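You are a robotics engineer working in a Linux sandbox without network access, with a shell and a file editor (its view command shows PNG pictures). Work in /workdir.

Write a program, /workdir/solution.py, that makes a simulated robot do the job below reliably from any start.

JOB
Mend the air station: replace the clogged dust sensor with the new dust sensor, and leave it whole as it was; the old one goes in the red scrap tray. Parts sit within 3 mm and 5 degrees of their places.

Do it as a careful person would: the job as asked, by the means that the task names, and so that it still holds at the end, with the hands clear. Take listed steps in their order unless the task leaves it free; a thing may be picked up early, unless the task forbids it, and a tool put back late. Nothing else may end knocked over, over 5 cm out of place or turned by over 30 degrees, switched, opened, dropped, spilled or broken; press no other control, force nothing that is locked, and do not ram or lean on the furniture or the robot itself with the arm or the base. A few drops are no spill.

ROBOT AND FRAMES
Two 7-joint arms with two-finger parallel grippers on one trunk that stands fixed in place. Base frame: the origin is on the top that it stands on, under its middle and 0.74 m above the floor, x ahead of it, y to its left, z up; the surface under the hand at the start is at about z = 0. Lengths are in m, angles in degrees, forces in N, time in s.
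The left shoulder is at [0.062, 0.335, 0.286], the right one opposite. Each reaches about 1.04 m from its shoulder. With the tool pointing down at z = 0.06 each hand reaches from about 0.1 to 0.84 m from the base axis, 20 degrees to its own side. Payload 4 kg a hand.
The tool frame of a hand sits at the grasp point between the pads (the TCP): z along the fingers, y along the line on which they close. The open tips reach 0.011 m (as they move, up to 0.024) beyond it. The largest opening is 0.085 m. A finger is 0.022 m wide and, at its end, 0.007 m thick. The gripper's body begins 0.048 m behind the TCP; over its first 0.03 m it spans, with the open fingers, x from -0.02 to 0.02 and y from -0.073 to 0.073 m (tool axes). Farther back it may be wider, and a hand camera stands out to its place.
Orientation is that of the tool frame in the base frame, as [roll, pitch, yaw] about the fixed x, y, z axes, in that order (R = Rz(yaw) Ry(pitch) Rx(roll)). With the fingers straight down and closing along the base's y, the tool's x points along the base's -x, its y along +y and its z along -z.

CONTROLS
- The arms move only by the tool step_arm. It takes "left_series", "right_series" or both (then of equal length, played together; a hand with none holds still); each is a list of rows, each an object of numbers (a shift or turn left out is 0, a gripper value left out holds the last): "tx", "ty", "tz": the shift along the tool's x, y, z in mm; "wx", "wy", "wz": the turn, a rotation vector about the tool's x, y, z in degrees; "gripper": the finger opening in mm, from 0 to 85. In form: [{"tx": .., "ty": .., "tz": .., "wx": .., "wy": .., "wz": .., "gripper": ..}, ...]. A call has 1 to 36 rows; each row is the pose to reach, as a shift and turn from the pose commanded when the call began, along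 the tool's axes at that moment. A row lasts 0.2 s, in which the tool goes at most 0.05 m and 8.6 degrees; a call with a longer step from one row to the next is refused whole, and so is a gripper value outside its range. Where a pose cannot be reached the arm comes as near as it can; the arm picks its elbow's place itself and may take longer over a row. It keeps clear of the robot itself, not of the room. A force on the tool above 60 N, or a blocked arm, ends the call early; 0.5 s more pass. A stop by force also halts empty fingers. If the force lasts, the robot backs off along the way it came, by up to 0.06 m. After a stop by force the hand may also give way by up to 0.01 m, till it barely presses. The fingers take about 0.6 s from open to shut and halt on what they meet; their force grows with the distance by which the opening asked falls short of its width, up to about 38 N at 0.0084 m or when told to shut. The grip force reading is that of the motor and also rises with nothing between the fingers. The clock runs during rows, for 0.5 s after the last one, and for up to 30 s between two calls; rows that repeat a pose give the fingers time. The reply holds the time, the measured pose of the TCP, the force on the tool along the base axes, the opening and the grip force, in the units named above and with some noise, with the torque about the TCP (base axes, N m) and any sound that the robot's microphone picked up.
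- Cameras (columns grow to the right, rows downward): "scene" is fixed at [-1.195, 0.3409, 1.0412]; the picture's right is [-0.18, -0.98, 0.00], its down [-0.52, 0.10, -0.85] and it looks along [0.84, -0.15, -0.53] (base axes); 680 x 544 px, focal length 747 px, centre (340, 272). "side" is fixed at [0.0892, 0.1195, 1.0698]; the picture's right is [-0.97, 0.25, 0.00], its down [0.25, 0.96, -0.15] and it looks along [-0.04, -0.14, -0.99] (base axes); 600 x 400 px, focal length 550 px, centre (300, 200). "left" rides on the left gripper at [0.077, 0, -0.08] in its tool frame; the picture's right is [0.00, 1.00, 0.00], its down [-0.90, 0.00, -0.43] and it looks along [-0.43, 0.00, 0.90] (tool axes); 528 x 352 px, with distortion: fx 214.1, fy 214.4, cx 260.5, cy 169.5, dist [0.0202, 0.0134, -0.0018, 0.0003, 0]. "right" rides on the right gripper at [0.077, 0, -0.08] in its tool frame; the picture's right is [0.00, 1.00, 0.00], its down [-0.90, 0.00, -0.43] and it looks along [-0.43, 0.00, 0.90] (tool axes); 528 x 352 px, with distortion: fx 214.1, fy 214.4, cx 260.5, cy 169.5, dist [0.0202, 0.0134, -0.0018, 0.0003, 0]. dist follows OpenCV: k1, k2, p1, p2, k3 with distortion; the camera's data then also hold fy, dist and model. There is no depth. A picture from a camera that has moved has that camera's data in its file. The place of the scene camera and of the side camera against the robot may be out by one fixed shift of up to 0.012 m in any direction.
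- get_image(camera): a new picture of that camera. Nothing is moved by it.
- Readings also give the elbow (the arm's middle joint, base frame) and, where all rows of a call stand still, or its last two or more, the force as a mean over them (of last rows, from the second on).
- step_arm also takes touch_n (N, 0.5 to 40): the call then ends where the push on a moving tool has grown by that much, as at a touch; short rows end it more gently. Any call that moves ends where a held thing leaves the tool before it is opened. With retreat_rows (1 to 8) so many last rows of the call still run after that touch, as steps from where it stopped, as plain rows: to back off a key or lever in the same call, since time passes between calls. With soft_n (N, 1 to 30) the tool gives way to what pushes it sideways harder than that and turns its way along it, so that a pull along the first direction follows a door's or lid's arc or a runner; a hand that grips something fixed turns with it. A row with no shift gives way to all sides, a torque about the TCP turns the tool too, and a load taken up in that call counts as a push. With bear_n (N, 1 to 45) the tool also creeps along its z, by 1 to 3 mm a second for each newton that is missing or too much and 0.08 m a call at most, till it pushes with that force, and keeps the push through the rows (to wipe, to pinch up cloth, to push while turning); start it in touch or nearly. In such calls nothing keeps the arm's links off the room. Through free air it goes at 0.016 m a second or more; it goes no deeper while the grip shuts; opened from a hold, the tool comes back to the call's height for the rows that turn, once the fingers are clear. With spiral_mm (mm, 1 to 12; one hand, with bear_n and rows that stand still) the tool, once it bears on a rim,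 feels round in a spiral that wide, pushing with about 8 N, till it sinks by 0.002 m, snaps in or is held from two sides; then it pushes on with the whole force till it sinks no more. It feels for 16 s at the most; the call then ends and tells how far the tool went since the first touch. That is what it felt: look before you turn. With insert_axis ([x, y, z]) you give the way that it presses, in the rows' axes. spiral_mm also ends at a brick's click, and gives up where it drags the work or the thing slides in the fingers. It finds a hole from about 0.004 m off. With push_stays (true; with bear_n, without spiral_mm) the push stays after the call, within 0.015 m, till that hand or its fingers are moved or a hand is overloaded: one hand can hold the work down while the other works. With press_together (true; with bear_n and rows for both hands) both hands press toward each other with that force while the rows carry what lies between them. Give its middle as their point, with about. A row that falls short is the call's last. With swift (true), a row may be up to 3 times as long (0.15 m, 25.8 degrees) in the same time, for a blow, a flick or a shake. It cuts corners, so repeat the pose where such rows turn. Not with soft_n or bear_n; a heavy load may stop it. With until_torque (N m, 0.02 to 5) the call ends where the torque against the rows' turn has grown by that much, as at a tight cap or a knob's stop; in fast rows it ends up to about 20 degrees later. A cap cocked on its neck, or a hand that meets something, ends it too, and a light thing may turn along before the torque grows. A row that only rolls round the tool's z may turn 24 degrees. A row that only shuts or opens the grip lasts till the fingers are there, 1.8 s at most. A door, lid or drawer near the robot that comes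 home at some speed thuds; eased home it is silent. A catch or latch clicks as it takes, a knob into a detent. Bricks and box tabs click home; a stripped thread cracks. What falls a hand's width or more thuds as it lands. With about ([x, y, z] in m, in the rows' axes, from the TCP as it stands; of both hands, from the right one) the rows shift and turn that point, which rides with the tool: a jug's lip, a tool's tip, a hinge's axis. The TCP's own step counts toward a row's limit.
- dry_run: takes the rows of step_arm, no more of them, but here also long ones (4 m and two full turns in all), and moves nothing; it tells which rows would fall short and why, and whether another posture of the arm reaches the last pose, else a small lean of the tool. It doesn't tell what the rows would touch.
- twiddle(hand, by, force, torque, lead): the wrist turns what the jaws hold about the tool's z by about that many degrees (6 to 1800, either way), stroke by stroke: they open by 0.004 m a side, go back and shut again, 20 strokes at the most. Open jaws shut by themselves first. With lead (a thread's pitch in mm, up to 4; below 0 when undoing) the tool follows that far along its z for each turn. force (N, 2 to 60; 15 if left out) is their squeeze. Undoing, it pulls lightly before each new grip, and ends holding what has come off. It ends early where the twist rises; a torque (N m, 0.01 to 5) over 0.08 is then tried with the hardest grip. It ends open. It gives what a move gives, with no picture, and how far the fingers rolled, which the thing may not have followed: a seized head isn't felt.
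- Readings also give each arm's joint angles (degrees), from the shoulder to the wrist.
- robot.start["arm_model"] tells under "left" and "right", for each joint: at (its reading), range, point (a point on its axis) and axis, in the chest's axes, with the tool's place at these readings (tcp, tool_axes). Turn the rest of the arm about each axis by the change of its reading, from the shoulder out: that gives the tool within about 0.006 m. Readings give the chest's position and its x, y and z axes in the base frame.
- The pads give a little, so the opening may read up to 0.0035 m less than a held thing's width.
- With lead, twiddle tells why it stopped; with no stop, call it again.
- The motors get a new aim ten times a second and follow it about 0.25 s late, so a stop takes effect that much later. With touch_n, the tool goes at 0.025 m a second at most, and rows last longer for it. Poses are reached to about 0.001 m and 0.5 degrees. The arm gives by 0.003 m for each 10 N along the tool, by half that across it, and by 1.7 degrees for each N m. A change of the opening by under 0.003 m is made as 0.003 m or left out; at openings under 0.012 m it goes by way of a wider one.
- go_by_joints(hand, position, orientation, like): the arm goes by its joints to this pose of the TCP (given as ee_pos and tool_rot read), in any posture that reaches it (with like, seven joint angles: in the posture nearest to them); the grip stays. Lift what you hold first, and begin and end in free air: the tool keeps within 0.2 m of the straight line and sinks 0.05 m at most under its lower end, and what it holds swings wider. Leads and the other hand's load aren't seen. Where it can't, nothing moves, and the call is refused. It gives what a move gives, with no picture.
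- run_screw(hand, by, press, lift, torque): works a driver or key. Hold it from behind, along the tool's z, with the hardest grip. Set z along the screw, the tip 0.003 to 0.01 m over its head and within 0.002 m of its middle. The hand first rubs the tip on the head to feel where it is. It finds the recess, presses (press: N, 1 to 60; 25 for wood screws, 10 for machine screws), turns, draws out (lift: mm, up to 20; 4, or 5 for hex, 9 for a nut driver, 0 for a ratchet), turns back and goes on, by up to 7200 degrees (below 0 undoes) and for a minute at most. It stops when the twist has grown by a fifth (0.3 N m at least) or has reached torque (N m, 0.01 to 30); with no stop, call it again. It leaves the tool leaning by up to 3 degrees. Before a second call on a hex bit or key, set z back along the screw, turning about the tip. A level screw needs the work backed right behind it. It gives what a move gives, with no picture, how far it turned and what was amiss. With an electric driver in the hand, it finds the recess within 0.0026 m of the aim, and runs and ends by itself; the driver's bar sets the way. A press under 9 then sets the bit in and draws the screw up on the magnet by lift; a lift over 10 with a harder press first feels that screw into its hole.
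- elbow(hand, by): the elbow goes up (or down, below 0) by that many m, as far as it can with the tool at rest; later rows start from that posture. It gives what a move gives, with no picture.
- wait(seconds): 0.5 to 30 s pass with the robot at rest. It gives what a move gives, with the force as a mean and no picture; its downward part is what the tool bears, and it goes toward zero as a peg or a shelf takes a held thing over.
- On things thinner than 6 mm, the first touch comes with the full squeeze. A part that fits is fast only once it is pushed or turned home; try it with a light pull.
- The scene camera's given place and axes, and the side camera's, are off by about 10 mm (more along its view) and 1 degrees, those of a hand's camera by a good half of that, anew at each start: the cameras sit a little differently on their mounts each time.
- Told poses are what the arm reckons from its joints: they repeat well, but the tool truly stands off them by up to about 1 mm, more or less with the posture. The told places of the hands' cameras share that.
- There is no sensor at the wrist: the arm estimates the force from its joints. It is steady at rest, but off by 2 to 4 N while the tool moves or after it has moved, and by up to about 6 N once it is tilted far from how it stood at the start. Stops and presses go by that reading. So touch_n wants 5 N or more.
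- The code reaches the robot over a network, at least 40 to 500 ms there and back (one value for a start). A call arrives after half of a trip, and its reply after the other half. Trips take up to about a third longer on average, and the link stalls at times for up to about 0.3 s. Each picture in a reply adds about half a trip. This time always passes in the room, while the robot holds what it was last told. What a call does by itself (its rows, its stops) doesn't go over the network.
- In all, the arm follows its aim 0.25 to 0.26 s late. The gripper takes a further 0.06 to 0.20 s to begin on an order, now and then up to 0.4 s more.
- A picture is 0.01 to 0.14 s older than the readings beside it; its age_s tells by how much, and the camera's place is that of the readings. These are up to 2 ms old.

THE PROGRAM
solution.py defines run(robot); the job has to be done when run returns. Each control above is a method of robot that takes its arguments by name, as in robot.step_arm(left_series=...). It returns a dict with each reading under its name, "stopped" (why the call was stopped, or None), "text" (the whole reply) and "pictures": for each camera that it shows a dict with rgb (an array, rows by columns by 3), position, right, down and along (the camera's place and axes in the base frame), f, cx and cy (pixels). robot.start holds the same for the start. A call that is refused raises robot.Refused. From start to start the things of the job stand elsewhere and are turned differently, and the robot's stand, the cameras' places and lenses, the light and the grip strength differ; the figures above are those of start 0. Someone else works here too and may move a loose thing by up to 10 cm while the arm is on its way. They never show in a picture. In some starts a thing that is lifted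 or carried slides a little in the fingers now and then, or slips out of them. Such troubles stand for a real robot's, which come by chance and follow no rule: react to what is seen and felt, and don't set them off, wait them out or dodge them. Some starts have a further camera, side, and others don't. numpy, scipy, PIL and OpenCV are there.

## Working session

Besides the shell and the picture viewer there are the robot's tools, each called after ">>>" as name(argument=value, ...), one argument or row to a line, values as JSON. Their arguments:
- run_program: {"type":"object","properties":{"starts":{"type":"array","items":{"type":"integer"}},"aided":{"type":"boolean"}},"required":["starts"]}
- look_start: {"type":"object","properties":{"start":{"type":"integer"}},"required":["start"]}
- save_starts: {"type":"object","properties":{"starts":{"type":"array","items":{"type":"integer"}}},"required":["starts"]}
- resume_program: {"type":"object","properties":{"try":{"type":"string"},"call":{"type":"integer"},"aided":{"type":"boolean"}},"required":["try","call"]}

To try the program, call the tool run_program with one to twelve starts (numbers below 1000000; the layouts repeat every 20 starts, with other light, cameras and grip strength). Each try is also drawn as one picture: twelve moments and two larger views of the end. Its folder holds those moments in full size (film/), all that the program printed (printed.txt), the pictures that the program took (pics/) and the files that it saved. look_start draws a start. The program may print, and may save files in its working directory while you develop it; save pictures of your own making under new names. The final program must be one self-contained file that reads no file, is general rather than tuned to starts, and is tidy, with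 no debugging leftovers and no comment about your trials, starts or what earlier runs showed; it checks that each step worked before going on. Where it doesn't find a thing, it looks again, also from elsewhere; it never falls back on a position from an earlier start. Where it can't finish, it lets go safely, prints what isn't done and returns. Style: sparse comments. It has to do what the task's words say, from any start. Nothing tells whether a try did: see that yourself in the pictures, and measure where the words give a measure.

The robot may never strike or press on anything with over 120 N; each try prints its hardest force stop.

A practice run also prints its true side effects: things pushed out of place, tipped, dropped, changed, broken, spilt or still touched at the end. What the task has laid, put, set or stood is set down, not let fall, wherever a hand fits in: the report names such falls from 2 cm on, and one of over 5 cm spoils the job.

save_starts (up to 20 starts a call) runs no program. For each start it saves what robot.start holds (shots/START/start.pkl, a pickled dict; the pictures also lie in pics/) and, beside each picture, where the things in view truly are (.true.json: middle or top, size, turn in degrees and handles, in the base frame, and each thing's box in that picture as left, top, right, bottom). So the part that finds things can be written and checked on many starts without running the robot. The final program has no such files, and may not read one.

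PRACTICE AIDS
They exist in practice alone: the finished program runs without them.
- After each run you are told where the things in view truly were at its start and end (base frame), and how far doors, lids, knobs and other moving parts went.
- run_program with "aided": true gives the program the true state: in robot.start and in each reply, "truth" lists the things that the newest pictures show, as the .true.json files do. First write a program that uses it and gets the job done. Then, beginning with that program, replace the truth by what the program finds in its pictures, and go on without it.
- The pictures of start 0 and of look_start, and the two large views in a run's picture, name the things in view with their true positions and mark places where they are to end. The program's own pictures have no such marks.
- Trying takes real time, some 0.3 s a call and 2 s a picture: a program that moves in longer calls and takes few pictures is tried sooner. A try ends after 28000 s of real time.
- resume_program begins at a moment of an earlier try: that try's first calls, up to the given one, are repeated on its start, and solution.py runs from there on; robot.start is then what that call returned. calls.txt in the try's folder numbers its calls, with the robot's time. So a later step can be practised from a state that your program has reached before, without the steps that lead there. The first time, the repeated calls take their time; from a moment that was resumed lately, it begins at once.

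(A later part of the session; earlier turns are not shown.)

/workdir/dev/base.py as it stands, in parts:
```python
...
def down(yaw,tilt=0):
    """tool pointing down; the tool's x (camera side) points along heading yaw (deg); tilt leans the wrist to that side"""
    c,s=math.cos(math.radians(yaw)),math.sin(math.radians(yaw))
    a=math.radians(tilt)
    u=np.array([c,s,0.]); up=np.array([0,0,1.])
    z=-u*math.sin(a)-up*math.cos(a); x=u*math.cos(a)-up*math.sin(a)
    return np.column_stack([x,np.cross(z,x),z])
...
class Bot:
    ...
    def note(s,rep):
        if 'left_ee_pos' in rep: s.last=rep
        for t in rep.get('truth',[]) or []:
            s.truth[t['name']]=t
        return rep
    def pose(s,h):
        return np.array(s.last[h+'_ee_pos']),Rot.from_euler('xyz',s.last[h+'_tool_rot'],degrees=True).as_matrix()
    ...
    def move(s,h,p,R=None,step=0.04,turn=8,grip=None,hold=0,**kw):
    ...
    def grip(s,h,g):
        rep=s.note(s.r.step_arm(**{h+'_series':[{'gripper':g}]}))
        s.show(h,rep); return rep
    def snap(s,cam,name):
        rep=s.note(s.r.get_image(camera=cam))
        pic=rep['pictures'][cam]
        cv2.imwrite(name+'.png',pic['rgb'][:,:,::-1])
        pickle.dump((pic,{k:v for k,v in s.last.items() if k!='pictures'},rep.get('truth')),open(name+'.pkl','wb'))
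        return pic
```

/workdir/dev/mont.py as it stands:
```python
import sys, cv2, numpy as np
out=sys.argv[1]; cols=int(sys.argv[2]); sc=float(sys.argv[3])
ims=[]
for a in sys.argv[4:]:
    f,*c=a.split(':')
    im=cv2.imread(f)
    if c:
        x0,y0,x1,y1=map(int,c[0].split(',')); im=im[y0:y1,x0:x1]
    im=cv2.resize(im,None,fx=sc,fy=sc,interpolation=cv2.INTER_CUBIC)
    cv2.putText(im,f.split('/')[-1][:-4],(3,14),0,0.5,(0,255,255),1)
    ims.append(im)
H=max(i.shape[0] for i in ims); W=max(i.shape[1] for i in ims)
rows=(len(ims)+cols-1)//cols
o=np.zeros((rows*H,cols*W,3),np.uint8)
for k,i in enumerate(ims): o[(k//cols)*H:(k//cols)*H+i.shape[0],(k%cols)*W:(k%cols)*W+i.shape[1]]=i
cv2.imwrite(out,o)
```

View /workdir/pics/m.png

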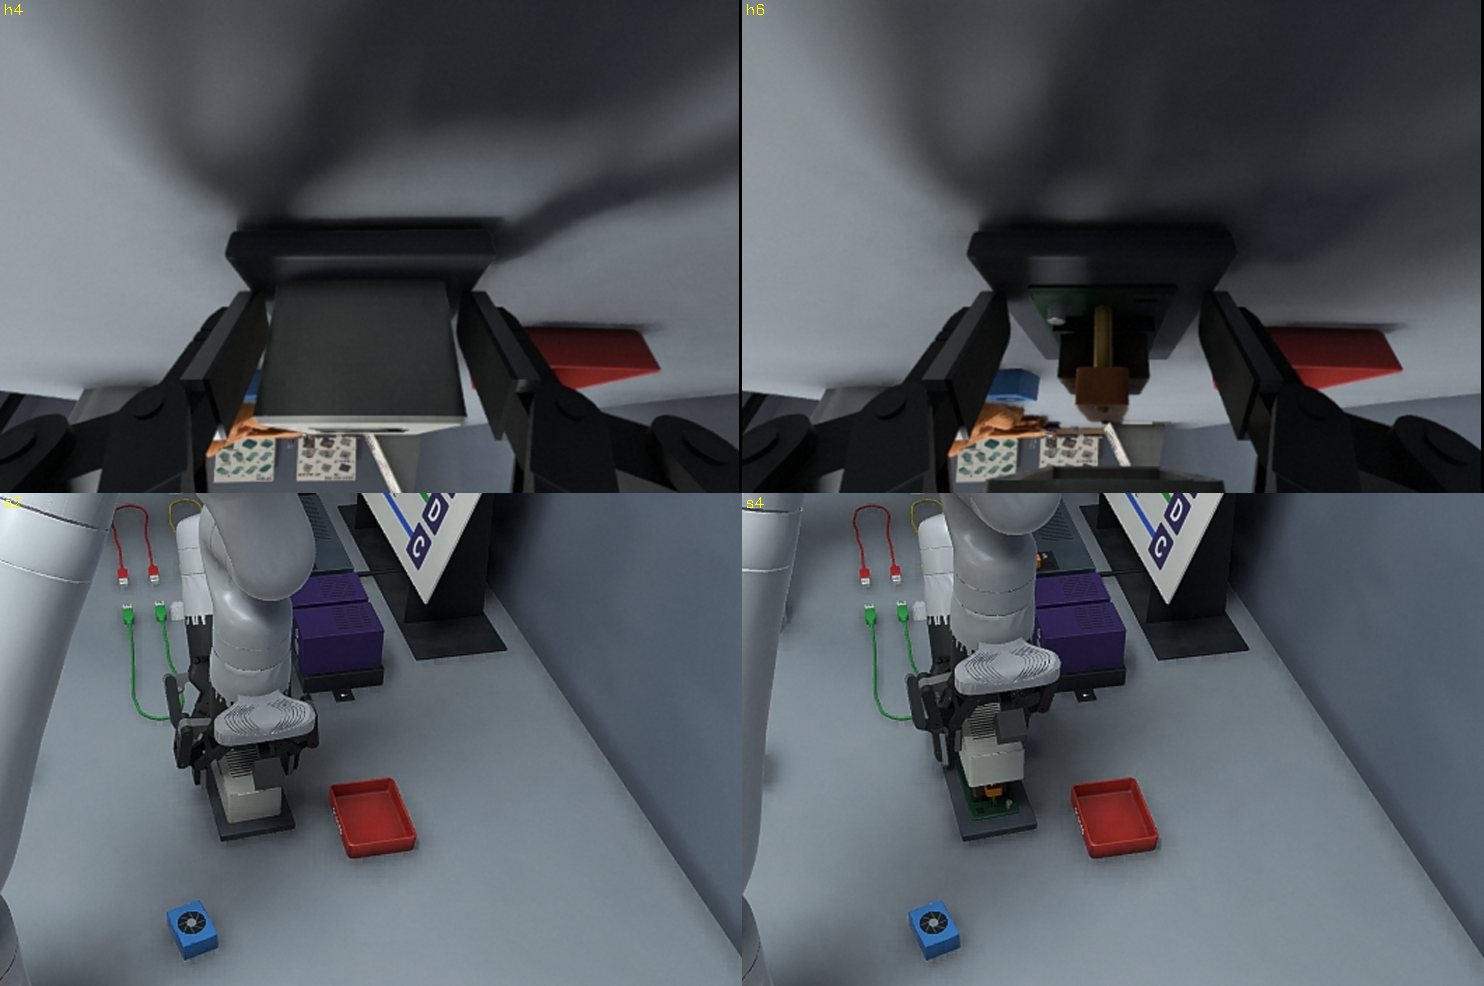

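```bash
cd /workdir; cat dev/base.py dev/ik.py > solution.py; cat >> solution.py <<'EOF'

def run(robot):
    b=Bot(robot); h='right'; o='left'
    Z=np.array([0,0,1.]); c=np.array([.317,-.043,0]); yaw=-87
    R=down(yaw,10); u=down(yaw)[:,0]
    b.snap(h,'a0')
    q=np.array([0.35,-0.25,0])
    b.move(h,c+u*0.05+Z*0.105,R)
    b.move(h,q+Z*0.105,R)
    b.move(h,q+Z*0.045,R,step=0.02)
    b.move(h,q+Z*0.02,R,step=0.002,touch_n=6)
    b.grip(h,85)
    b.move(h,q+Z*0.12,R)
    p,H=b.pose(o)
    b.move(o,p+Z*0.03-u*0.03,H,step=0.01); b.snap(o,'h1')
    b.move(o,p+Z*0.06-u*0.03,H,step=0.01); b.snap(o,'h2')
    b.move(o,p+Z*0.2-u*0.2,down(yaw+180,10))
    R=down(yaw)
    b.move(h,c+Z*0.10-u*0.03,R); b.snap(h,'a1')
    b.move(h,c+Z*0.07-u*0.05,R); b.snap(h,'a2')
    b.move(h,c+Z*0.07,R); b.snap(h,'a3')
    b.move(h,c+Z*0.09,down(yaw-90)); b.snap(h,'a4')
    b.move(h,c+Z*0.06,down(yaw-90,20)); b.snap(h,'a5')
    b.snap('scene','s1')
    for k,v in b.truth.items():
        if 'plug' not in k and 'patch' not in k: print(v)
EOF
```

```text
(no output)
```

>>> resume_program(
  try="004_start14",
  call=31,
  aided=true,
)

```text
start 14: the program ran to its end; ended at 68 s after 23 calls; force stops 0; side effects: none; picture: runs/005_start14/film.png
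truly, at the start (base frame, m): air station base middle [0.317, -0.043, 0.024], turned -87.0 degrees; new dust sensor middle [0.237, -0.221, 0.011], turned -75.0 degrees; air station hood middle [0.317, -0.043, 0.032], turned -87.0 degrees; red scrap tray top [0.44, -0.112, 0.004], turned -90.0 degrees; orange power switch middle [0.436, 0.279, 0.089], slid to 0.0 (shut 0.0, open 0.016); blue patch lead middle [0.33, 0.188, 0.003]; scrap tray middle [0.44, -0.112, 0.011], turned -90.0 degrees; green patch lead middle [0.24, 0.188, 0.003]; patch chart middle [0.637, 0.365, 0.187], turned -90.0 degrees; blue plug middle [0.352, 0.315, 0.006], turned 0.0 degrees; blue plug middle [0.308, 0.315, 0.006], turned 0.0 degrees; green plug middle [0.262, 0.315, 0.006], turned 0.0 degrees; green plug middle [0.218, 0.315, 0.006], turned 0.0 degrees; yellow plug middle [0.352, 0.416, 0.006], turned -180.0 degrees; yellow plug middle [0.308, 0.416, 0.006], turned -180.0 degrees
truly, at the end (base frame, m): air station base middle [0.317, -0.043, 0.024], turned -87.0 degrees; new dust sensor middle [0.237, -0.221, 0.011], turned -75.0 degrees; clamp bar middle [0.317, -0.043, 0.042], turned -86.0 degrees; air station hood middle [0.35, -0.244, 0.02], turned -87.0 degrees; clogged dust sensor middle [0.317, -0.043, 0.026], turned -87.0 degrees; red scrap tray top [0.44, -0.112, 0.004], turned -90.0 degrees; scrap tray middle [0.44, -0.112, 0.011], turned -90.0 degrees; orange power switch middle [0.436, 0.279, 0.089], slid to 0.0 (shut 0.0, open 0.016); blue patch lead middle [0.33, 0.188, 0.003]; green patch lead middle [0.24, 0.188, 0.003]; blue plug middle [0.352, 0.315, 0.006], turned 0.0 degrees; yellow plug middle [0.352, 0.416, 0.006], turned -180.0 degrees; patch chart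 middle [0.637, 0.365, 0.187], turned -90.0 degrees
truly, parts that move: orange power switch slides from 0 (shut) to 16 (open) mm: 0 at the start, 0 to 0 on the way, 0 at the end
2.5, -0.8] want [0.3128 0.0325 0.0916]
t 57.4 l [0.3037, 0.2025, 0.2317] [180.0, 10.3, 93.1] F [-1.1, -0.2, -0.9] M [0.1, -0.27, -0.03] op 0.0684 0.1 oF [0.8, -2.5, -0.9] want [0.3039 0.2022 0.2316]
t 60.1 r [0.3143, -0.0139, 0.0996] [-179.8, 0.0, -87.0] F [1.3, -1.0, -2.4] M [0.14, 0.09, 0.0] op 0.0848 0.0 oF [-0.6, 0.2, -0.6] want [ 0.3154 -0.013   0.1   ]
t 61.2 r [0.3138, 0.006, 0.0691] [-179.8, -0.1, -87.0] F [1.4, -1.2, -1.4] M [0.24, -0.12, 0.06] op 0.0848 0.1 oF [-0.6, 0.2, -0.7] want [0.3144 0.0069 0.07  ]
t 63.3 r [0.3161, -0.0433, 0.069] [-179.8, 0.0, -87.0] F [0.1, -3.4, -0.7] M [0.45, -0.1, -0.05] op 0.0848 0.2 oF [-0.6, 0.1, -0.7] want [ 0.317 -0.043  0.07 ]
t 66.5 r [0.3162, -0.0428, 0.0898] [-179.9, 0.1, -177.0] F [1.0, -0.5, -1.7] M [0.03, 0.06, -0.03] op 0.0848 0.0 oF [-0.5, 0.2, -0.7] want [ 0.317 -0.043  0.09 ]
t 67.8 r [0.3167, -0.0434, 0.0599] [-179.9, 19.9, -177.0] F [1.0, -3.0, -1.0] M [0.44, -0.17, 0.14] op 0.0848 0.1 oF [-0.6, 0.1, -0.6] want [ 0.317 -0.043  0.06 ]
{'name': 'air station base', 'centre': [0.317, -0.043, 0.024], 'size': [0.132, 0.08, 0.048], 'yaw': -87.0, 'tilt': 0, 'foot_top_z': [0.0, 0.048]}
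{'name': 'new dust sensor', 'centre': [0.237, -0.221, 0.011], 'size': [0.044, 0.034, 0.022], 'yaw': -75.0, 'tilt': 0, 'foot_top_z': [0.0, 0.022]}
{'name': 'clamp bar', 'centre': [0.317, -0.043, 0.042], 'size': [0.082, 0.016, 0.01], 'yaw': -86.0, 'tilt': 0, 'foot_top_z': [0.037, 0.047]}
{'name': 'air station hood', 'centre': [0.35, -0.244, 0.02], 'size': [0.101, 0.057, 0.04], 'yaw': -87.0, 'tilt': 0, 'foot_top_z': [0.0, 0.04]}
{'name': 'clogged dust sensor', 'centre': [0.317, -0.043, 0.026], 'size': [0.044, 0.034, 0.022], 'yaw': -87.0, 'tilt': 0, 'foot_top_z': [0.015, 0.037]}
{'name': 'red scrap tray', 'top': [0.44, -0.112, 0.004], 'size': [0.08, 0.062], 'yaw': -90.0}
{'name': 'scrap tray', 'centre': [0.44, -0.112, 0.011], 'size': [0.09, 0.072, 0.022], 'yaw': -90.0, 'tilt': 0, 'foot_top_z': [0.0, 0.022]}
{'name': 'orange power switch', 'centre': [0.436, 0.279, 0.089], 'handles': [[0.436, 0.279, 0.091]], 'moves': 'slides', 'axis': [1.0, 0.0, 0.0], 'now': 0.0, 'shut_open': [0.0, 0.016]}
{'name': 'orange t-shirt', 'centre': [0.078, -0.514, 0.026], 'corners': [[-0.021, -0.423, 0.008], [0.044, -0.624, 0.008], [0.189, -0.549, 0.005], [0.14, -0.435, 0.031]], 'top_z': 0.073, 'own_corners': [[0.06, -0.506, 0.001], [0.094, -0.565, 0.001], [0.116, -0.601, 0.005], [0.012, -0.441, 0.001]], 'lies_open': 0.24, 'neck': [0.079, -0.629, 0.001]}
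```

```bash
cd /workdir; R=runs/005_start14; head -8 $R/printed.txt | cut -c1-200; python3 dev/mont.py pics/m.png 3 2.2 $R/h1.png:140,60,390,340 $R/a1.png:140,0,390,280 $R/a2.png:140,0,390,280 $R/a3.png:140,40,390,320 $R/a4.png:140,40,390,320 $R/a5.png:140,40,390,320
```

```text
t 44.7 r [0.3192, -0.0935, 0.1053] [-180.0, 10.1, -87.1] F [-0.3, -1.3, -0.5] M [0.13, 0.01, 0.03] op 0.0569 34.7 oF [-1.5, -0.6, 10.3] want [ 0.3196 -0.0929  0.105 ]
t 46.2 r [0.3504, -0.2505, 0.1055] [180.0, 9.8, -87.1] F [1.3, -2.0, -0.7] M [0.16, 0.08, 0.01] op 0.0569 34.7 oF [-1.6, -0.5, 10.1] want [ 0.35  -0.25   0.105]
t 47.5 r [0.3501, -0.2499, 0.0449] [180.0, 9.9, -87.0] F [2.2, -1.7, -2.2] M [0.22, 0.2, 0.04] op 0.0569 34.8 oF [-1.5, -0.6, 10.1] want [ 0.35  -0.25   0.045]
t 49.4 r [0.3507, -0.2497, 0.0373] [-180.0, 10.0, -87.0] F [4.2, -0.1, -0.1] M [0.12, 0.5, 0.11] op 0.0569 34.7 oF [-1.6, -0.1, 2.1] want [ 0.35 -0.25  0.02]
     ["stopped in row 7 (right hand): the force on the tool changed by as much as was asked; the commanded pose now lies on the row's line, as far along as the tool got"]
t 50.7 r [0.3507, -0.2497, 0.0372] [-180.0, 10.0, -87.0] F [4.2, -0.4, -1.1] M [0.02, 0.47, 0.1] op 0.0848 0.0 oF [-1.6, 0.0, 1.6] want None
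t 51.9 r [0.3497, -0.2502, 0.1203] [-179.8, 10.0, -87.0] F [0.8, -2.5, -1.1] M [0.3, 0.06, 0.05] op 0.0848 0.1 oF [-1.5, -0.6, 1.6] want [ 0.35 -0.25  0.12]
t 53.5 l [0.3127, 0.0326, 0.0615] [179.9, 30.3, 92.9] F [0.2, 0.8, 0.6] M [0.0, -0.2, -0.01] op 0.0684 0.1 oF [0.8, -2.5, -0.9] want [0.3128 0.0325 0.0616]
```

View /workdir/pics/m.png

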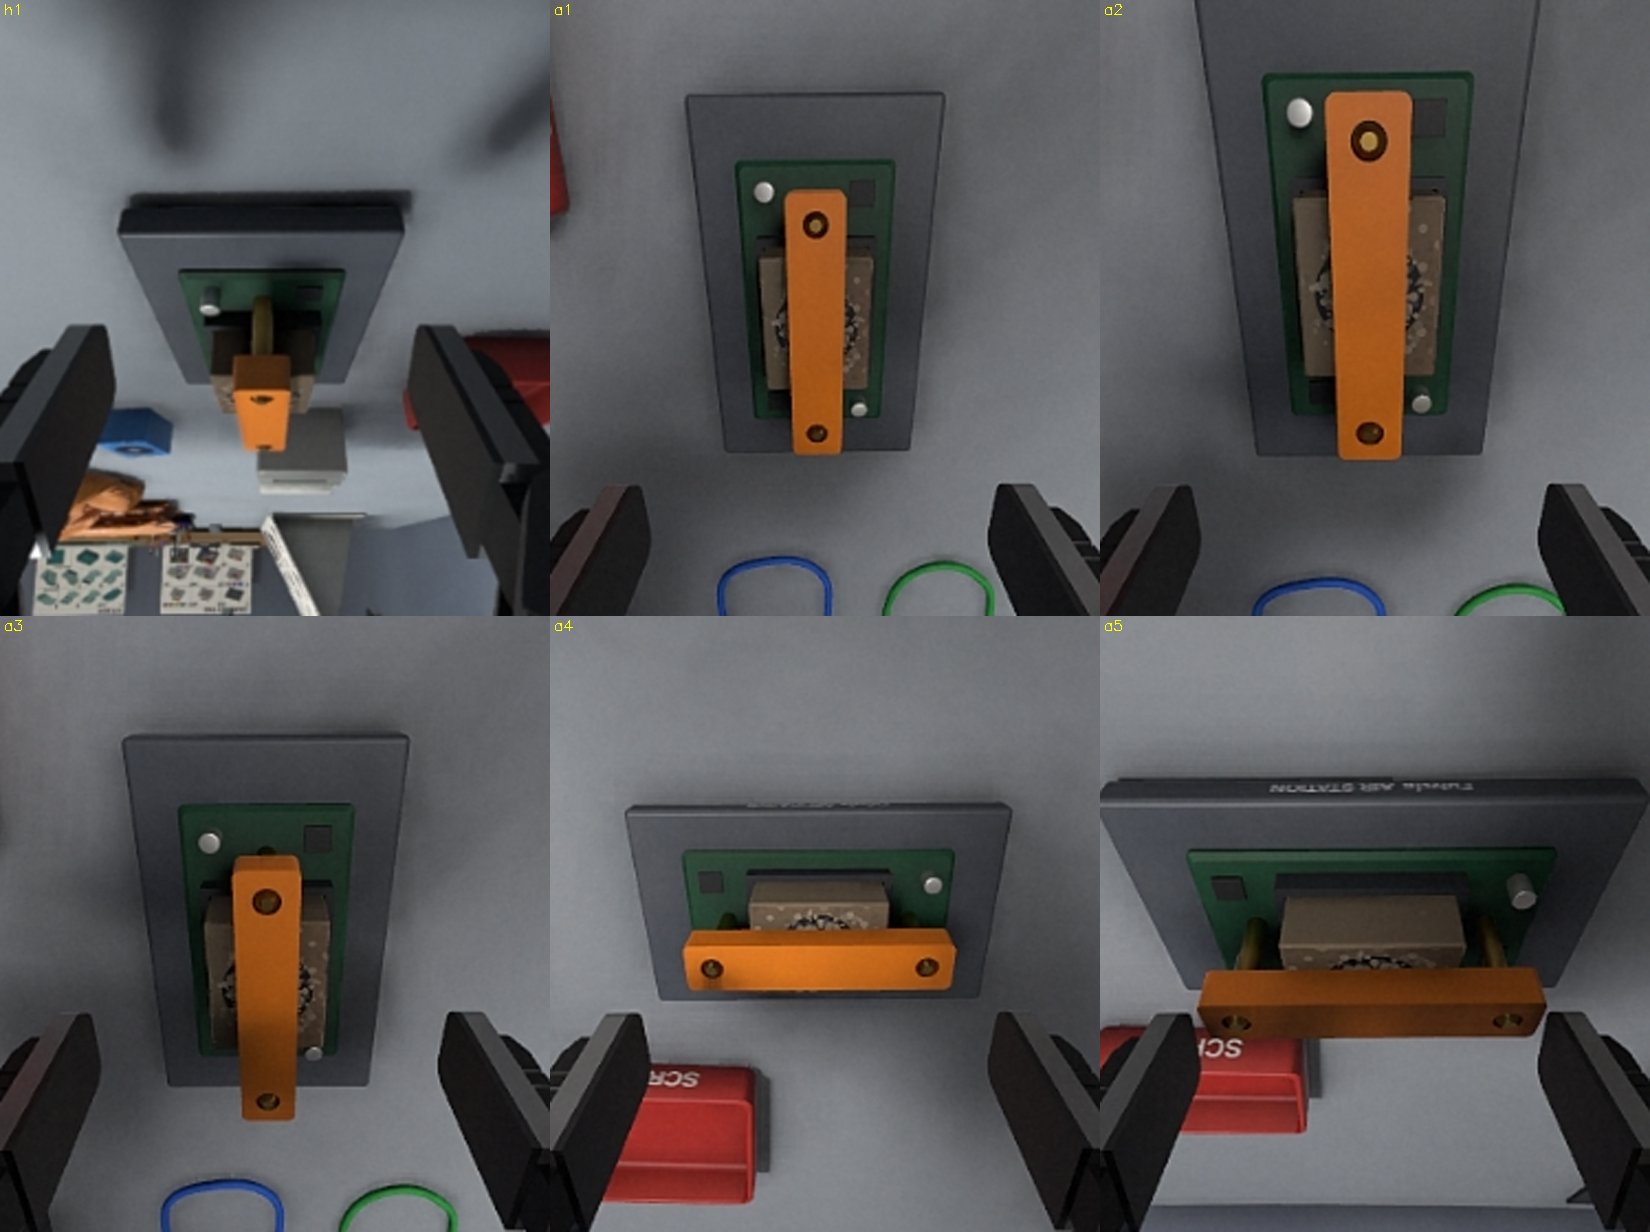

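```bash
cd /workdir; cat dev/base.py dev/ik.py > solution.py; cat >> solution.py <<'EOF'
def tr(b,*names):
    b.note(b.r.get_image(camera='scene'))
    for k,v in b.truth.items():
        if any(n in k for n in names): print('   T',k,v.get('centre'),v['yaw'],v.get('tilt'))
def run(robot):
    b=Bot(robot); h='right'; o='left'
    Z=np.array([0,0,1.]); c=np.array([.317,-.043,0]); yaw=-87
    R=down(yaw); u=down(yaw)[:,0]
    b.move(h,c+Z*0.10,R,grip=35)
    b.move(h,c+Z*0.063,R,step=0.01); b.snap(h,'a0')
    b.grip(h,0); b.snap(h,'a1')
    for z in (0.064,0.065,0.066,0.068,0.072,0.08):
        b.move(h,c+Z*z,R,step=0.002,hold=3)
    tr(b,'base','bar','clog')
    b.move(h,c+Z*0.10,R,step=0.005); b.snap(h,'a2')
    tr(b,'base','bar','clog')
EOF
```

```text
(no output)
```

>>> resume_program(
  try="005_start14",
  call=54,
  aided=true,
)

```text
start 14: the program ran to its end; ended at 86 s after 15 calls; force stops 0; side effects: none; picture: runs/006_start14/film.png
truly, at the start (base frame, m): air station base middle [0.317, -0.043, 0.024], turned -87.0 degrees; new dust sensor middle [0.237, -0.221, 0.011], turned -75.0 degrees; air station hood middle [0.317, -0.043, 0.032], turned -87.0 degrees; red scrap tray top [0.44, -0.112, 0.004], turned -90.0 degrees; orange power switch middle [0.436, 0.279, 0.089], slid to 0.0 (shut 0.0, open 0.016); blue patch lead middle [0.33, 0.188, 0.003]; scrap tray middle [0.44, -0.112, 0.011], turned -90.0 degrees; green patch lead middle [0.24, 0.188, 0.003]; patch chart middle [0.637, 0.365, 0.187], turned -90.0 degrees; blue plug middle [0.352, 0.315, 0.006], turned 0.0 degrees; blue plug middle [0.308, 0.315, 0.006], turned 0.0 degrees; green plug middle [0.262, 0.315, 0.006], turned 0.0 degrees; green plug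 middle [0.218, 0.315, 0.006], turned 0.0 degrees; yellow plug middle [0.352, 0.416, 0.006], turned -180.0 degrees; yellow plug middle [0.308, 0.416, 0.006], turned -180.0 degrees
truly, at the end (base frame, m): air station base middle [0.321, -0.032, 0.024], turned -83.0 degrees; new dust sensor middle [0.237, -0.221, 0.011], turned -75.0 degrees; clamp bar middle [0.321, -0.032, 0.042], turned -83.0 degrees; air station hood middle [0.35, -0.244, 0.02], turned -87.0 degrees; clogged dust sensor middle [0.321, -0.032, 0.026], turned -82.0 degrees; red scrap tray top [0.44, -0.112, 0.004], turned -90.0 degrees; scrap tray middle [0.44, -0.112, 0.011], turned -90.0 degrees; orange power switch middle [0.436, 0.279, 0.089], slid to 0.0 (shut 0.0, open 0.016); blue patch lead middle [0.33, 0.188, 0.003]; green patch lead middle [0.24, 0.188, 0.003]; blue plug middle [0.308, 0.315, 0.006], turned 0.0 degrees; green plug middle [0.262, 0.315, 0.006], turned 0.0 degrees; green plug middle [0.218, 0.315, 0.006], turned 0.0 degrees; yellow plug middle [0.308, 0.416, 0.006], turned -180.0 degrees; red plug middle [0.262, 0.416, 0.006], turned -180.0 degrees; red plug middle [0.218, 0.416, 0.006], turned -180.0 degrees
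truly, parts that move: orange power switch slides from 0 (shut) to 16 (open) mm: 0 at the start, 0 to 0 on the way, 0 at the end
t 69.7 r [0.3168, -0.0449, 0.0713] [-176.4, 14.8, -151.4] F [0.3, -4.9, 3.3] M [0.37, -0.14, 0.13] op 0.0355 1.1 oF [-0.5, 0.1, -0.7] want [ 0.317 -0.043  0.1  ]
     ['stopped in row 4 (right hand): the held thing left the tool; the commanded pose is now the measured one']
t 72.2 r [0.3199, -0.0432, 0.0653] [-179.8, 0.1, -87.0] F [3.1, -4.0, 7.1] M [-0.03, -0.31, 0.05] op 0.0372 2.5 oF [-0.5, 0.1, -0.7] want [ 0.317 -0.043  0.063]
t 73.5 r [0.3151, -0.0418, 0.0705] [179.8, 0.3, -86.7] F [-5.3, -5.6, 21.0] M [0.07, -0.05, 0.05] op 0.0 24.7 oF [-0.5, 0.1, -0.7] want None
t 75.3 r [0.3153, -0.0415, 0.0708] [179.7, 0.3, -86.6] F [0.8, -1.0, 1.2] M [0.15, -0.04, -0.01] op 0.0 24.8 oF [-0.6, 0.2, -0.7] want [ 0.317 -0.043  0.064]
     ['stopped in row 4 (right hand): the held thing left the tool; the commanded pose is now the measured one']
t 77.3 r [0.3154, -0.0417, 0.0706] [179.9, 0.1, -86.9] F [-4.1, -1.7, 15.1] M [0.21, -0.03, 0.05] op 0.0 25.2 oF [-0.6, 0.1, -0.6] want [ 0.317 -0.043  0.065]
t 78.7 r [0.3154, -0.0417, 0.0706] [179.9, 0.1, -86.9] F [-3.7, -1.5, 12.8] M [0.23, -0.02, 0.03] op 0.0 24.9 oF [-0.6, 0.1, -0.8] want [ 0.317 -0.043  0.066]
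t 80.3 r [0.3155, -0.0418, 0.0707] [179.9, 0.1, -86.9] F [-3.0, -0.6, 7.8] M [0.23, -0.01, 0.02] op 0.0 24.0 oF [-0.6, 0.2, -0.6] want [ 0.317 -0.043  0.068]
t 81.9 r [0.3168, -0.0433, 0.0718] [-179.9, -0.1, -87.1] F [0.0, -1.5, -1.1] M [0.22, -0.11, 0.03] op 0.0 25.0 oF [-0.6, 0.1, -0.8] want [ 0.317 -0.043  0.072]
t 84.1 r [0.3172, -0.0435, 0.0798] [-179.9, -0.1, -87.1] F [0.3, -1.4, -1.6] M [0.25, -0.04, -0.01] op 0.0 25.0 oF [-0.6, 0.1, -0.7] want [ 0.317 -0.043  0.08 ]
   T air station base [0.321, -0.032, 0.024] -83.0 0
   T clamp bar [0.321, -0.032, 0.042] -83.0 0
   T clogged dust sensor [0.321, -0.032, 0.026] -82.0 0
t 85.9 r [0.3171, -0.0429, 0.0998] [-179.9, -0.1, -87.1] F [0.8, -1.4, -1.5] M [0.23, 0.11, 0.02] op 0.0 24.9 oF [-0.6, 0.2, -0.6] want [ 0.317 -0.043  0.1  ]
   T air station base [0.321, -0.032, 0.024] -83.0 0
   T clamp bar [0.321, -0.032, 0.042] -83.0 0
   T clogged dust sensor [0.321, -0.032, 0.026] -82.0 0
```

```bash
cd /workdir; cat dev/base.py dev/ik.py > solution.py; cat >> solution.py <<'EOF'
def tr(b,*names):
    b.note(b.r.get_image(camera='scene'))
    for k,v in b.truth.items():
        if any(n in k for n in names): print('   T',k,v.get('centre'),v['yaw'],v.get('tilt'))
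def run(robot):
    b=Bot(robot); h='right'; o='left'
    Z=np.array([0,0,1.]); c=np.array([.317,-.043,0]); yaw=-87
    R=down(yaw); u=down(yaw)[:,0]
    b.move(h,c+Z*0.11)
    b.move(h,c+Z*0.10,R,grip=35)
    b.move(h,c+Z*0.063,R,step=0.01); b.snap(h,'a0')
    b.grip(h,0); b.snap(h,'a1')
    for z in (0.064,0.065,0.066,0.068,0.072,0.08):
        b.move(h,c+Z*z,R,step=0.002,hold=3)
    tr(b,'base','bar','clog')
    b.move(h,c+Z*0.10,R,step=0.005); b.snap(h,'a2')
    tr(b,'base','bar','clog')
EOF
```

```text
(no output)
```

>>> resume_program(
  try="005_start14",
  call=54,
  aided=true,
)

```text
start 14: the program ran to its end; ended at 87 s after 16 calls; force stops 0; side effects: as bar is still touched; picture: runs/007_start14/film.png
truly, at the start (base frame, m): air station base middle [0.317, -0.043, 0.024], turned -87.0 degrees; new dust sensor middle [0.237, -0.221, 0.011], turned -75.0 degrees; air station hood middle [0.317, -0.043, 0.032], turned -87.0 degrees; red scrap tray top [0.44, -0.112, 0.004], turned -90.0 degrees; orange power switch middle [0.436, 0.279, 0.089], slid to 0.0 (shut 0.0, open 0.016); blue patch lead middle [0.33, 0.188, 0.003]; scrap tray middle [0.44, -0.112, 0.011], turned -90.0 degrees; green patch lead middle [0.24, 0.188, 0.003]; patch chart middle [0.637, 0.365, 0.187], turned -90.0 degrees; blue plug middle [0.352, 0.315, 0.006], turned 0.0 degrees; blue plug middle [0.308, 0.315, 0.006], turned 0.0 degrees; green plug middle [0.262, 0.315, 0.006], turned 0.0 degrees; green plug middle [0.218, 0.315, 0.006], turned 0.0 degrees; yellow plug middle [0.352, 0.416, 0.006], turned -180.0 degrees; yellow plug middle [0.308, 0.416, 0.006], turned -180.0 degrees
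truly, at the end (base frame, m): air station base middle [0.317, -0.043, 0.024], turned -87.0 degrees; new dust sensor middle [0.237, -0.221, 0.011], turned -75.0 degrees; clamp bar middle [0.317, -0.042, 0.079], turned -87.0 degrees; air station hood middle [0.35, -0.244, 0.02], turned -87.0 degrees; clogged dust sensor middle [0.317, -0.043, 0.026], turned -87.0 degrees; red scrap tray top [0.44, -0.112, 0.004], turned -90.0 degrees; scrap tray middle [0.44, -0.112, 0.011], turned -90.0 degrees; orange power switch middle [0.436, 0.279, 0.089], slid to 0.0 (shut 0.0, open 0.016); blue patch lead middle [0.33, 0.188, 0.003]; green patch lead middle [0.24, 0.188, 0.003]; blue plug middle [0.308, 0.315, 0.006], turned 0.0 degrees; green plug middle [0.262, 0.315, 0.006], turned 0.0 degrees; blue plug middle [0.352, 0.315, 0.006], turned 0.0 degrees; green plug middle [0.218, 0.315, 0.006], turned 0.0 degrees; yellow plug middle [0.308, 0.416, 0.006], turned -180.0 degrees; red plug middle [0.262, 0.416, 0.006], turned -180.0 degrees
truly, parts that move: orange power switch slides from 0 (shut) to 16 (open) mm: 0 at the start, 0 to 0 on the way, 0 at the end
t 69.6 r [0.3169, -0.0434, 0.109] [179.9, 19.9, -177.0] F [0.5, -3.3, -1.4] M [0.53, -0.17, 0.16] op 0.0848 0.0 oF [-0.6, 0.1, -0.6] want [ 0.317 -0.043  0.11 ]
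t 72.7 r [0.3168, -0.0435, 0.099] [-180.0, 0.0, -86.9] F [1.5, -1.9, -1.5] M [0.26, 0.19, 0.0] op 0.0352 0.2 oF [-0.6, 0.1, -0.7] want [ 0.317 -0.043  0.1  ]
t 74.1 r [0.3165, -0.0438, 0.062] [-180.0, 0.0, -87.0] F [1.5, 0.0, -0.9] M [0.11, 0.15, 0.0] op 0.0352 0.0 oF [-0.6, 0.1, -0.7] want [ 0.317 -0.043  0.063]
t 75.5 r [0.3164, -0.0437, 0.0622] [-180.0, 0.0, -87.0] F [1.4, -0.1, -0.9] M [0.11, 0.12, 0.03] op 0.0161 34.9 oF [-0.5, 0.0, -0.7] want None
t 77.1 r [0.3161, -0.0436, 0.0632] [-180.0, 0.0, -87.0] F [1.2, 0.1, -1.5] M [0.07, 0.15, 0.0] op 0.0161 34.3 oF [-0.5, 0.2, -0.6] want [ 0.317 -0.043  0.064]
t 78.5 r [0.3162, -0.0437, 0.064] [-180.0, 0.0, -87.0] F [1.4, -0.2, -1.4] M [0.09, 0.12, -0.06] op 0.0161 35.1 oF [-0.6, 0.0, -0.6] want [ 0.317 -0.043  0.065]
t 79.9 r [0.3166, -0.0429, 0.0651] [-180.0, 0.0, -87.0] F [0.8, 0.1, -1.6] M [0.03, -0.02, -0.03] op 0.0161 35.2 oF [-0.6, 0.1, -0.8] want [ 0.317 -0.043  0.066]
t 81.5 r [0.3164, -0.0431, 0.0676] [-180.0, 0.0, -87.0] F [0.4, 0.2, -2.1] M [0.01, -0.06, -0.09] op 0.0161 34.5 oF [-0.5, 0.1, -0.7] want [ 0.317 -0.043  0.068]
t 83.1 r [0.3165, -0.0432, 0.0717] [-180.0, 0.0, -87.0] F [-0.3, 0.1, -3.0] M [-0.04, -0.13, -0.12] op 0.0161 35.1 oF [-0.5, 0.1, -0.7] want [ 0.317 -0.043  0.072]
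t 85.3 r [0.3169, -0.0432, 0.0794] [-180.0, 0.0, -87.0] F [0.5, 0.0, -2.4] M [-0.05, -0.06, 0.0] op 0.0161 34.8 oF [-0.5, 0.1, -0.6] want [ 0.317 -0.043  0.08 ]
   T air station base [0.317, -0.043, 0.024] -87.0 0
   T clamp bar [0.317, -0.043, 0.059] -87.0 0
   T clogged dust sensor [0.317, -0.043, 0.026] -87.0 0
t 87.0 r [0.3168, -0.0425, 0.0996] [-180.0, 0.0, -87.0] F [3.3, -1.3, -2.1] M [0.22, 0.37, -0.04] op 0.0161 35.4 oF [-0.6, 0.2, -0.7] want [ 0.317 -0.043  0.1  ]
   T air station base [0.317, -0.043, 0.024] -87.0 0
   T clamp bar [0.317, -0.042, 0.079] -87.0 0
   T clogged dust sensor [0.317, -0.043, 0.026] -87.0 0
```

```bash
cd /workdir; cat >> dev/base.py <<'EOF'
def tr(b,*names):
    b.note(b.r.get_image(camera='scene'))
    for k,v in b.truth.items():
        if any(n in k for n in names): print('   T',k,v.get('centre'),v['yaw'],v.get('tilt'))
EOF
cat dev/base.py dev/ik.py > solution.py; cat >> solution.py <<'EOF'
def run(robot):
    b=Bot(robot); h='right'; o='left'
    Z=np.array([0,0,1.]); c=np.array([.317,-.043,0]); yaw=-87
    R=down(yaw); u=down(yaw)[:,0]
    q=np.array([0.215,-0.06,0])
    b.move(h,q+Z*0.10,R)
    b.move(h,q+Z*0.032,R,step=0.02)
    b.move(h,q+Z*0.02,R,step=0.002,touch_n=6)
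    b.grip(h,35)
    b.move(h,q+Z*0.10,R,grip=35); b.snap(h,'b0')
    b.move(h,c+Z*0.10-u*0.03,R,grip=55);b.snap(h,'a0')
    b.move(h,c+Z*0.10,R)
    b.move(h,c+Z*0.048,R,step=0.01); b.snap(h,'a1')
    b.grip(h,0); b.snap(h,'a2')
    for z in (0.049,0.050,0.051,0.053,0.056):
        b.move(h,c+Z*z,R,step=0.002,hold=3)
    tr(b,'base','bar','clog')
    b.move(h,c+Z*0.09,R,step=0.005); b.snap(h,'a3')
    tr(b,'base','bar','clog')
EOF
```

```text
(no output)
```

>>> resume_program(
  try="007_start14",
  call=70,
  aided=true,
)

```text
start 14: the program ran to its end; ended at 111 s after 22 calls; force stops 0; side effects: as worn is still touched; picture: runs/008_start14/film.png
truly, at the start (base frame, m): air station base middle [0.317, -0.043, 0.024], turned -87.0 degrees; new dust sensor middle [0.237, -0.221, 0.011], turned -75.0 degrees; air station hood middle [0.317, -0.043, 0.032], turned -87.0 degrees; red scrap tray top [0.44, -0.112, 0.004], turned -90.0 degrees; orange power switch middle [0.436, 0.279, 0.089], slid to 0.0 (shut 0.0, open 0.016); blue patch lead middle [0.33, 0.188, 0.003]; scrap tray middle [0.44, -0.112, 0.011], turned -90.0 degrees; green patch lead middle [0.24, 0.188, 0.003]; patch chart middle [0.637, 0.365, 0.187], turned -90.0 degrees; blue plug middle [0.352, 0.315, 0.006], turned 0.0 degrees; blue plug middle [0.308, 0.315, 0.006], turned 0.0 degrees; green plug middle [0.262, 0.315, 0.006], turned 0.0 degrees; green plug middle [0.218, 0.315, 0.006], turned 0.0 degrees; yellow plug middle [0.352, 0.416, 0.006], turned -180.0 degrees; yellow plug middle [0.308, 0.416, 0.006], turned -180.0 degrees
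truly, at the end (base frame, m): air station base middle [0.317, -0.043, 0.024], turned -87.0 degrees; new dust sensor middle [0.237, -0.221, 0.011], turned -75.0 degrees; clamp bar middle [0.215, -0.06, 0.005], turned -87.0 degrees; air station hood middle [0.35, -0.244, 0.02], turned -87.0 degrees; clogged dust sensor middle [0.317, -0.042, 0.068], turned -87.0 degrees; red scrap tray top [0.44, -0.112, 0.004], turned -90.0 degrees; scrap tray middle [0.44, -0.112, 0.011], turned -90.0 degrees; orange power switch middle [0.436, 0.279, 0.089], slid to 0.0 (shut 0.0, open 0.016); blue patch lead middle [0.33, 0.188, 0.003]; green patch lead middle [0.24, 0.188, 0.003]; blue plug middle [0.308, 0.315, 0.006], turned 0.0 degrees; green plug middle [0.262, 0.315, 0.006], turned 0.0 degrees; blue plug middle [0.352, 0.315, 0.006], turned 0.0 degrees; green plug middle [0.218, 0.315, 0.006], turned 0.0 degrees; yellow plug middle [0.308, 0.416, 0.006], turned -180.0 degrees; red plug middle [0.262, 0.416, 0.006], turned -180.0 degrees
truly, parts that move: orange power switch slides from 0 (shut) to 16 (open) mm: 0 at the start, 0 to 0 on the way, 0 at the end
1, -87.1] F [0.4, 0.0, 0.5] M [-0.02, -0.12, 0.13] op 0.0161 34.7 oF [-0.6, 0.2, -0.7] want [ 0.215 -0.06   0.02 ]
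     ["stopped in row 6 (right hand): the force on the tool changed by as much as was asked; the commanded pose now lies on the row's line, as far along as the tool got"]
t 92.8 r [0.2148, -0.0604, 0.0252] [-180.0, 0.1, -87.1] F [0.4, 0.1, -0.2] M [-0.04, -0.13, 0.16] op 0.0348 0.1 oF [-0.6, 0.1, -0.7] want None
t 93.8 r [0.2148, -0.0605, 0.0999] [-179.9, 0.2, -87.1] F [1.3, -1.1, -1.9] M [0.18, 0.13, -0.04] op 0.0348 0.0 oF [-0.6, 0.2, -0.7] want [ 0.215 -0.06   0.1  ]
t 96.0 r [0.3142, -0.0131, 0.1008] [-180.0, -0.1, -87.0] F [0.6, -1.8, -1.7] M [0.13, -0.09, -0.02] op 0.0548 0.1 oF [-0.6, 0.2, -0.7] want [ 0.3154 -0.013   0.1   ]
t 97.7 r [0.3166, -0.0426, 0.1005] [-180.0, -0.2, -87.0] F [0.1, -1.5, -1.9] M [0.17, 0.03, 0.11] op 0.0548 0.0 oF [-0.6, 0.2, -0.7] want [ 0.317 -0.043  0.1  ]
t 99.5 r [0.3167, -0.0436, 0.0482] [179.9, -0.2, -87.0] F [0.5, -1.5, -1.6] M [0.17, -0.03, 0.13] op 0.0548 0.1 oF [-0.6, 0.1, -0.7] want [ 0.317 -0.043  0.048]
t 101.2 r [0.3167, -0.0436, 0.048] [179.9, -0.2, -87.0] F [0.5, -1.4, -1.5] M [0.14, -0.05, 0.13] op 0.034 35.2 oF [-0.6, 0.2, -0.6] want None
t 102.8 r [0.3166, -0.0432, 0.0488] [179.9, -0.2, -87.0] F [0.7, -2.2, -1.4] M [0.29, -0.04, 0.09] op 0.034 34.6 oF [-0.5, 0.1, -0.6] want [ 0.317 -0.043  0.049]
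t 104.2 r [0.3168, -0.0433, 0.0498] [179.9, -0.2, -87.0] F [0.4, -2.8, -1.7] M [0.36, -0.05, 0.05] op 0.034 35.1 oF [-0.6, 0.1, -0.6] want [ 0.317 -0.043  0.05 ]
t 105.6 r [0.317, -0.0428, 0.0508] [179.9, -0.2, -87.0] F [0.5, -3.8, -1.7] M [0.36, -0.03, 0.02] op 0.034 34.5 oF [-0.6, 0.2, -0.6] want [ 0.317 -0.043  0.051]
t 107.2 r [0.3169, -0.043, 0.0529] [179.9, -0.2, -87.0] F [0.4, -2.9, -2.0] M [0.38, -0.07, -0.01] op 0.034 34.9 oF [-0.6, 0.2, -0.7] want [ 0.317 -0.043  0.053]
t 108.8 r [0.3168, -0.0428, 0.0559] [179.9, -0.2, -87.0] F [-0.7, -2.2, -1.4] M [0.3, -0.22, -0.03] op 0.034 34.6 oF [-0.6, 0.1, -0.6] want [ 0.317 -0.043  0.056]
   T air station base [0.317, -0.043, 0.024] -87.0 0
   T clamp bar [0.215, -0.06, 0.005] -87.0 0
   T clogged dust sensor [0.317, -0.043, 0.034] -87.0 0
t 111.0 r [0.3171, -0.0428, 0.09] [-180.0, -0.2, -87.0] F [1.0, -1.4, -2.2] M [0.09, 0.02, -0.11] op 0.034 34.5 oF [-0.5, 0.2, -0.5] want [ 0.317 -0.043  0.09 ]
   T air station base [0.317, -0.043, 0.024] -87.0 0
   T clamp bar [0.215, -0.06, 0.005] -87.0 0
   T clogged dust sensor [0.317, -0.042, 0.068] -87.0 0
```

```bash
cd /workdir; cat dev/base.py dev/ik.py > solution.py; cat >> solution.py <<'EOF'
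def run(robot):
    b=Bot(robot); h='right'; o='left'
    Z=np.array([0,0,1.]); c=np.array([.317,-.043,0]); yaw=-87
    R=down(yaw); u=down(yaw)[:,0]
    q=np.array([0.44,-0.112,0]); Q=down(-90)
    b.move(h,q+Z*0.09,Q); b.snap(h,'t0')
    b.move(h,q+Z*0.044,Q,step=0.02)
    b.move(h,q+Z*0.03,Q,step=0.002,touch_n=6)
    b.grip(h,42)
    b.move(h,q+Z*0.10,Q); b.snap(h,'t1')
    b.move(h,c+Z*0.08-u*0.05,R,grip=85);b.snap(h,'a0')
    b.move(h,c+Z*0.07,R);b.snap(h,'a1')
    b.move(h,c+Z*0.08,down(yaw-90));b.snap(h,'a2')
    b.move(h,c+Z*0.05,down(yaw-90,20));b.snap(h,'a3')
    b.move(h,c+Z*0.1)
    n=np.array([0.237,-0.221,0])
    b.move(h,n+Z*0.1,down(-75))
    b.move(h,n+Z*0.04,down(-75));b.snap(h,'n0')
    b.move(h,n+Z*0.1)
    b.move(h,n+Z*0.1,down(15))
    b.move(h,n+Z*0.06,down(15));b.snap(h,'n1')
    b.move(h,n+Z*0.1)
    tr(b,'base','bar','sensor')
EOF
```

```text
(no output)
```

>>> resume_program(
  try="008_start14",
  call=92,
  aided=true,
)

```text
start 14: the program ran to its end; ended at 140 s after 25 calls; force stops 0; side effects: none; picture: runs/009_start14/film.png
truly, at the start (base frame, m): air station base middle [0.317, -0.043, 0.024], turned -87.0 degrees; new dust sensor middle [0.237, -0.221, 0.011], turned -75.0 degrees; air station hood middle [0.317, -0.043, 0.032], turned -87.0 degrees; red scrap tray top [0.44, -0.112, 0.004], turned -90.0 degrees; orange power switch middle [0.436, 0.279, 0.089], slid to 0.0 (shut 0.0, open 0.016); blue patch lead middle [0.33, 0.188, 0.003]; scrap tray middle [0.44, -0.112, 0.011], turned -90.0 degrees; green patch lead middle [0.24, 0.188, 0.003]; patch chart middle [0.637, 0.365, 0.187], turned -90.0 degrees; blue plug middle [0.352, 0.315, 0.006], turned 0.0 degrees; blue plug middle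 [0.308, 0.315, 0.006], turned 0.0 degrees; green plug middle [0.262, 0.315, 0.006], turned 0.0 degrees; green plug middle [0.218, 0.315, 0.006], turned 0.0 degrees; yellow plug middle [0.352, 0.416, 0.006], turned -180.0 degrees; yellow plug middle [0.308, 0.416, 0.006], turned -180.0 degrees
truly, at the end (base frame, m): air station base middle [0.317, -0.043, 0.024], turned -87.0 degrees; new dust sensor middle [0.237, -0.221, 0.011], turned -75.0 degrees; clamp bar middle [0.215, -0.06, 0.005], turned -87.0 degrees; air station hood middle [0.35, -0.244, 0.02], turned -87.0 degrees; clogged dust sensor middle [0.44, -0.111, 0.015], turned -90.0 degrees; red scrap tray top [0.44, -0.112, 0.004], turned -90.0 degrees; orange power switch middle [0.436, 0.279, 0.089], slid to 0.0 (shut 0.0, open 0.016); blue patch lead middle [0.33, 0.188, 0.003]; green patch lead middle [0.24, 0.188, 0.003]; scrap tray middle [0.44, -0.112, 0.011], turned -90.0 degrees; blue plug middle [0.308, 0.315, 0.006], turned 0.0 degrees; green plug middle [0.262, 0.315, 0.006], turned 0.0 degrees; blue plug middle [0.352, 0.315, 0.006], turned 0.0 degrees; green plug middle [0.218, 0.315, 0.006], turned 0.0 degrees; orange t-shirt middle [0.078, -0.514, 0.026], its own corners (two of the hem, then the upper outer ends) [[0.06, -0.506, 0.001], [0.094, -0.565, 0.001], [0.116, -0.601, 0.005], [0.012, -0.441, 0.001]], the middle of its top edge [0.079, -0.629, 0.001], 24% lying open; patch chart middle [0.637, 0.365, 0.187], turned -90.0 degrees
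truly, parts that move: orange power switch slides from 0 (shut) to 16 (open) mm: 0 at the start, 0 to 0 on the way, 0 at the end
.0415 0.0 oF [-0.6, 0.1, -0.6] want None
t 118.2 r [0.44, -0.1116, 0.1007] [-179.9, 0.1, -89.9] F [0.5, -0.8, 0.8] M [0.12, -0.08, -0.18] op 0.042 0.0 oF [-0.6, 0.1, -0.6] want [ 0.44  -0.112  0.1  ]
t 120.1 r [0.3132, 0.007, 0.0796] [-179.9, -0.2, -86.9] F [0.7, -1.4, 1.4] M [0.21, -0.11, 0.05] op 0.0852 0.0 oF [-0.6, 0.2, -0.6] want [0.3144 0.0069 0.08  ]
t 121.3 r [0.3168, -0.0433, 0.0696] [-180.0, 0.1, -86.9] F [1.4, -1.7, 0.9] M [0.12, 0.2, 0.08] op 0.0852 0.1 oF [-0.7, 0.2, -0.6] want [ 0.317 -0.043  0.07 ]
t 124.5 r [0.3166, -0.0434, 0.0794] [180.0, 0.2, -176.7] F [-0.3, -1.8, 0.5] M [0.24, -0.15, 0.08] op 0.0852 0.0 oF [-0.6, 0.1, -0.6] want [ 0.317 -0.043  0.08 ]
t 125.8 r [0.3165, -0.0433, 0.0496] [-179.8, 19.8, -176.6] F [1.7, -1.2, -0.4] M [0.19, 0.04, 0.24] op 0.0852 0.1 oF [-0.6, 0.2, -0.7] want [ 0.317 -0.043  0.05 ]
t 127.0 r [0.3161, -0.0429, 0.1007] [180.0, 19.8, -176.6] F [1.0, -1.7, -0.1] M [0.22, -0.04, 0.13] op 0.0852 0.1 oF [-0.6, 0.1, -0.7] want [ 0.317 -0.043  0.1  ]
t 130.6 r [0.2376, -0.2211, 0.1] [-179.9, -0.1, -74.7] F [1.2, -2.9, -1.8] M [0.39, 0.09, 0.2] op 0.0852 0.2 oF [-0.7, 0.1, -0.6] want [ 0.237 -0.221  0.1  ]
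t 134.1 r [0.2379, -0.2203, 0.0806] [179.9, 0.0, -74.8] F [1.2, -3.0, 0.0] M [0.42, -0.04, 0.07] op 0.0852 0.1 oF [-0.5, -0.1, -0.4] want [ 0.237 -0.221  0.04 ]
     ['right hand out of reach, approached as far as the arm can: row 1 (row 1: joint 4, 7 at its end (1 is at the shoulder); short by 0.011 m and 0.0 degrees)']
t 135.1 r [0.2381, -0.221, 0.1002] [180.0, -0.1, -74.9] F [1.2, -2.9, -0.8] M [0.37, 0.03, -0.05] op 0.0852 0.0 oF [-0.6, -0.3, -0.4] want [ 0.237 -0.221  0.1  ]
t 138.1 r [0.2379, -0.2212, 0.1002] [-180.0, 0.3, 15.3] F [0.7, -0.3, -2.2] M [-0.08, -0.02, -0.1] op 0.0852 0.1 oF [-0.5, -0.2, -0.3] want [ 0.237 -0.221  0.1  ]
t 139.1 r [0.2385, -0.2207, 0.0781] [180.0, 0.4, 15.2] F [-0.5, -0.4, -1.9] M [0.06, -0.23, 0.09] op 0.0852 0.0 oF [-0.5, -0.2, -0.5] want [ 0.237 -0.221  0.06 ]
     ['right hand out of reach, approached as far as the arm can: row 2 (row 2: joint 4 at its end (1 is at the shoulder); short by 0.018 m and 0.0 degrees)']
t 140.1 r [0.2373, -0.221, 0.0998] [-180.0, 0.2, 15.1] F [0.1, -1.3, -2.2] M [0.25, -0.12, 0.03] op 0.0852 0.0 oF [-0.4, -0.3, -0.4] want [ 0.237 -0.221  0.1  ]
   T air station base [0.317, -0.043, 0.024] -87.0 0
   T new dust sensor [0.237, -0.221, 0.011] -75.0 0
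   T clamp bar [0.215, -0.06, 0.005] -87.0 0
   T clogged dust sensor [0.44, -0.111, 0.015] -90.0 0
```

```bash
cd /workdir; R=runs/009_start14; python3 dev/mont.py pics/m.png 3 2.2 $R/a0.png:140,0,390,250 $R/a1.png:140,40,390,290 $R/a2.png:140,40,390,290 $R/a3.png:140,40,390,290 $R/n0.png:140,40,390,290 $R/n1.png:140,40,390,290  $R/t0.png:140,80,390,330 runs/008_start14/a2.png:140,80,390,330 runs/007_start14/a2.png:140,100,390,350
```

```text
(no output)
```

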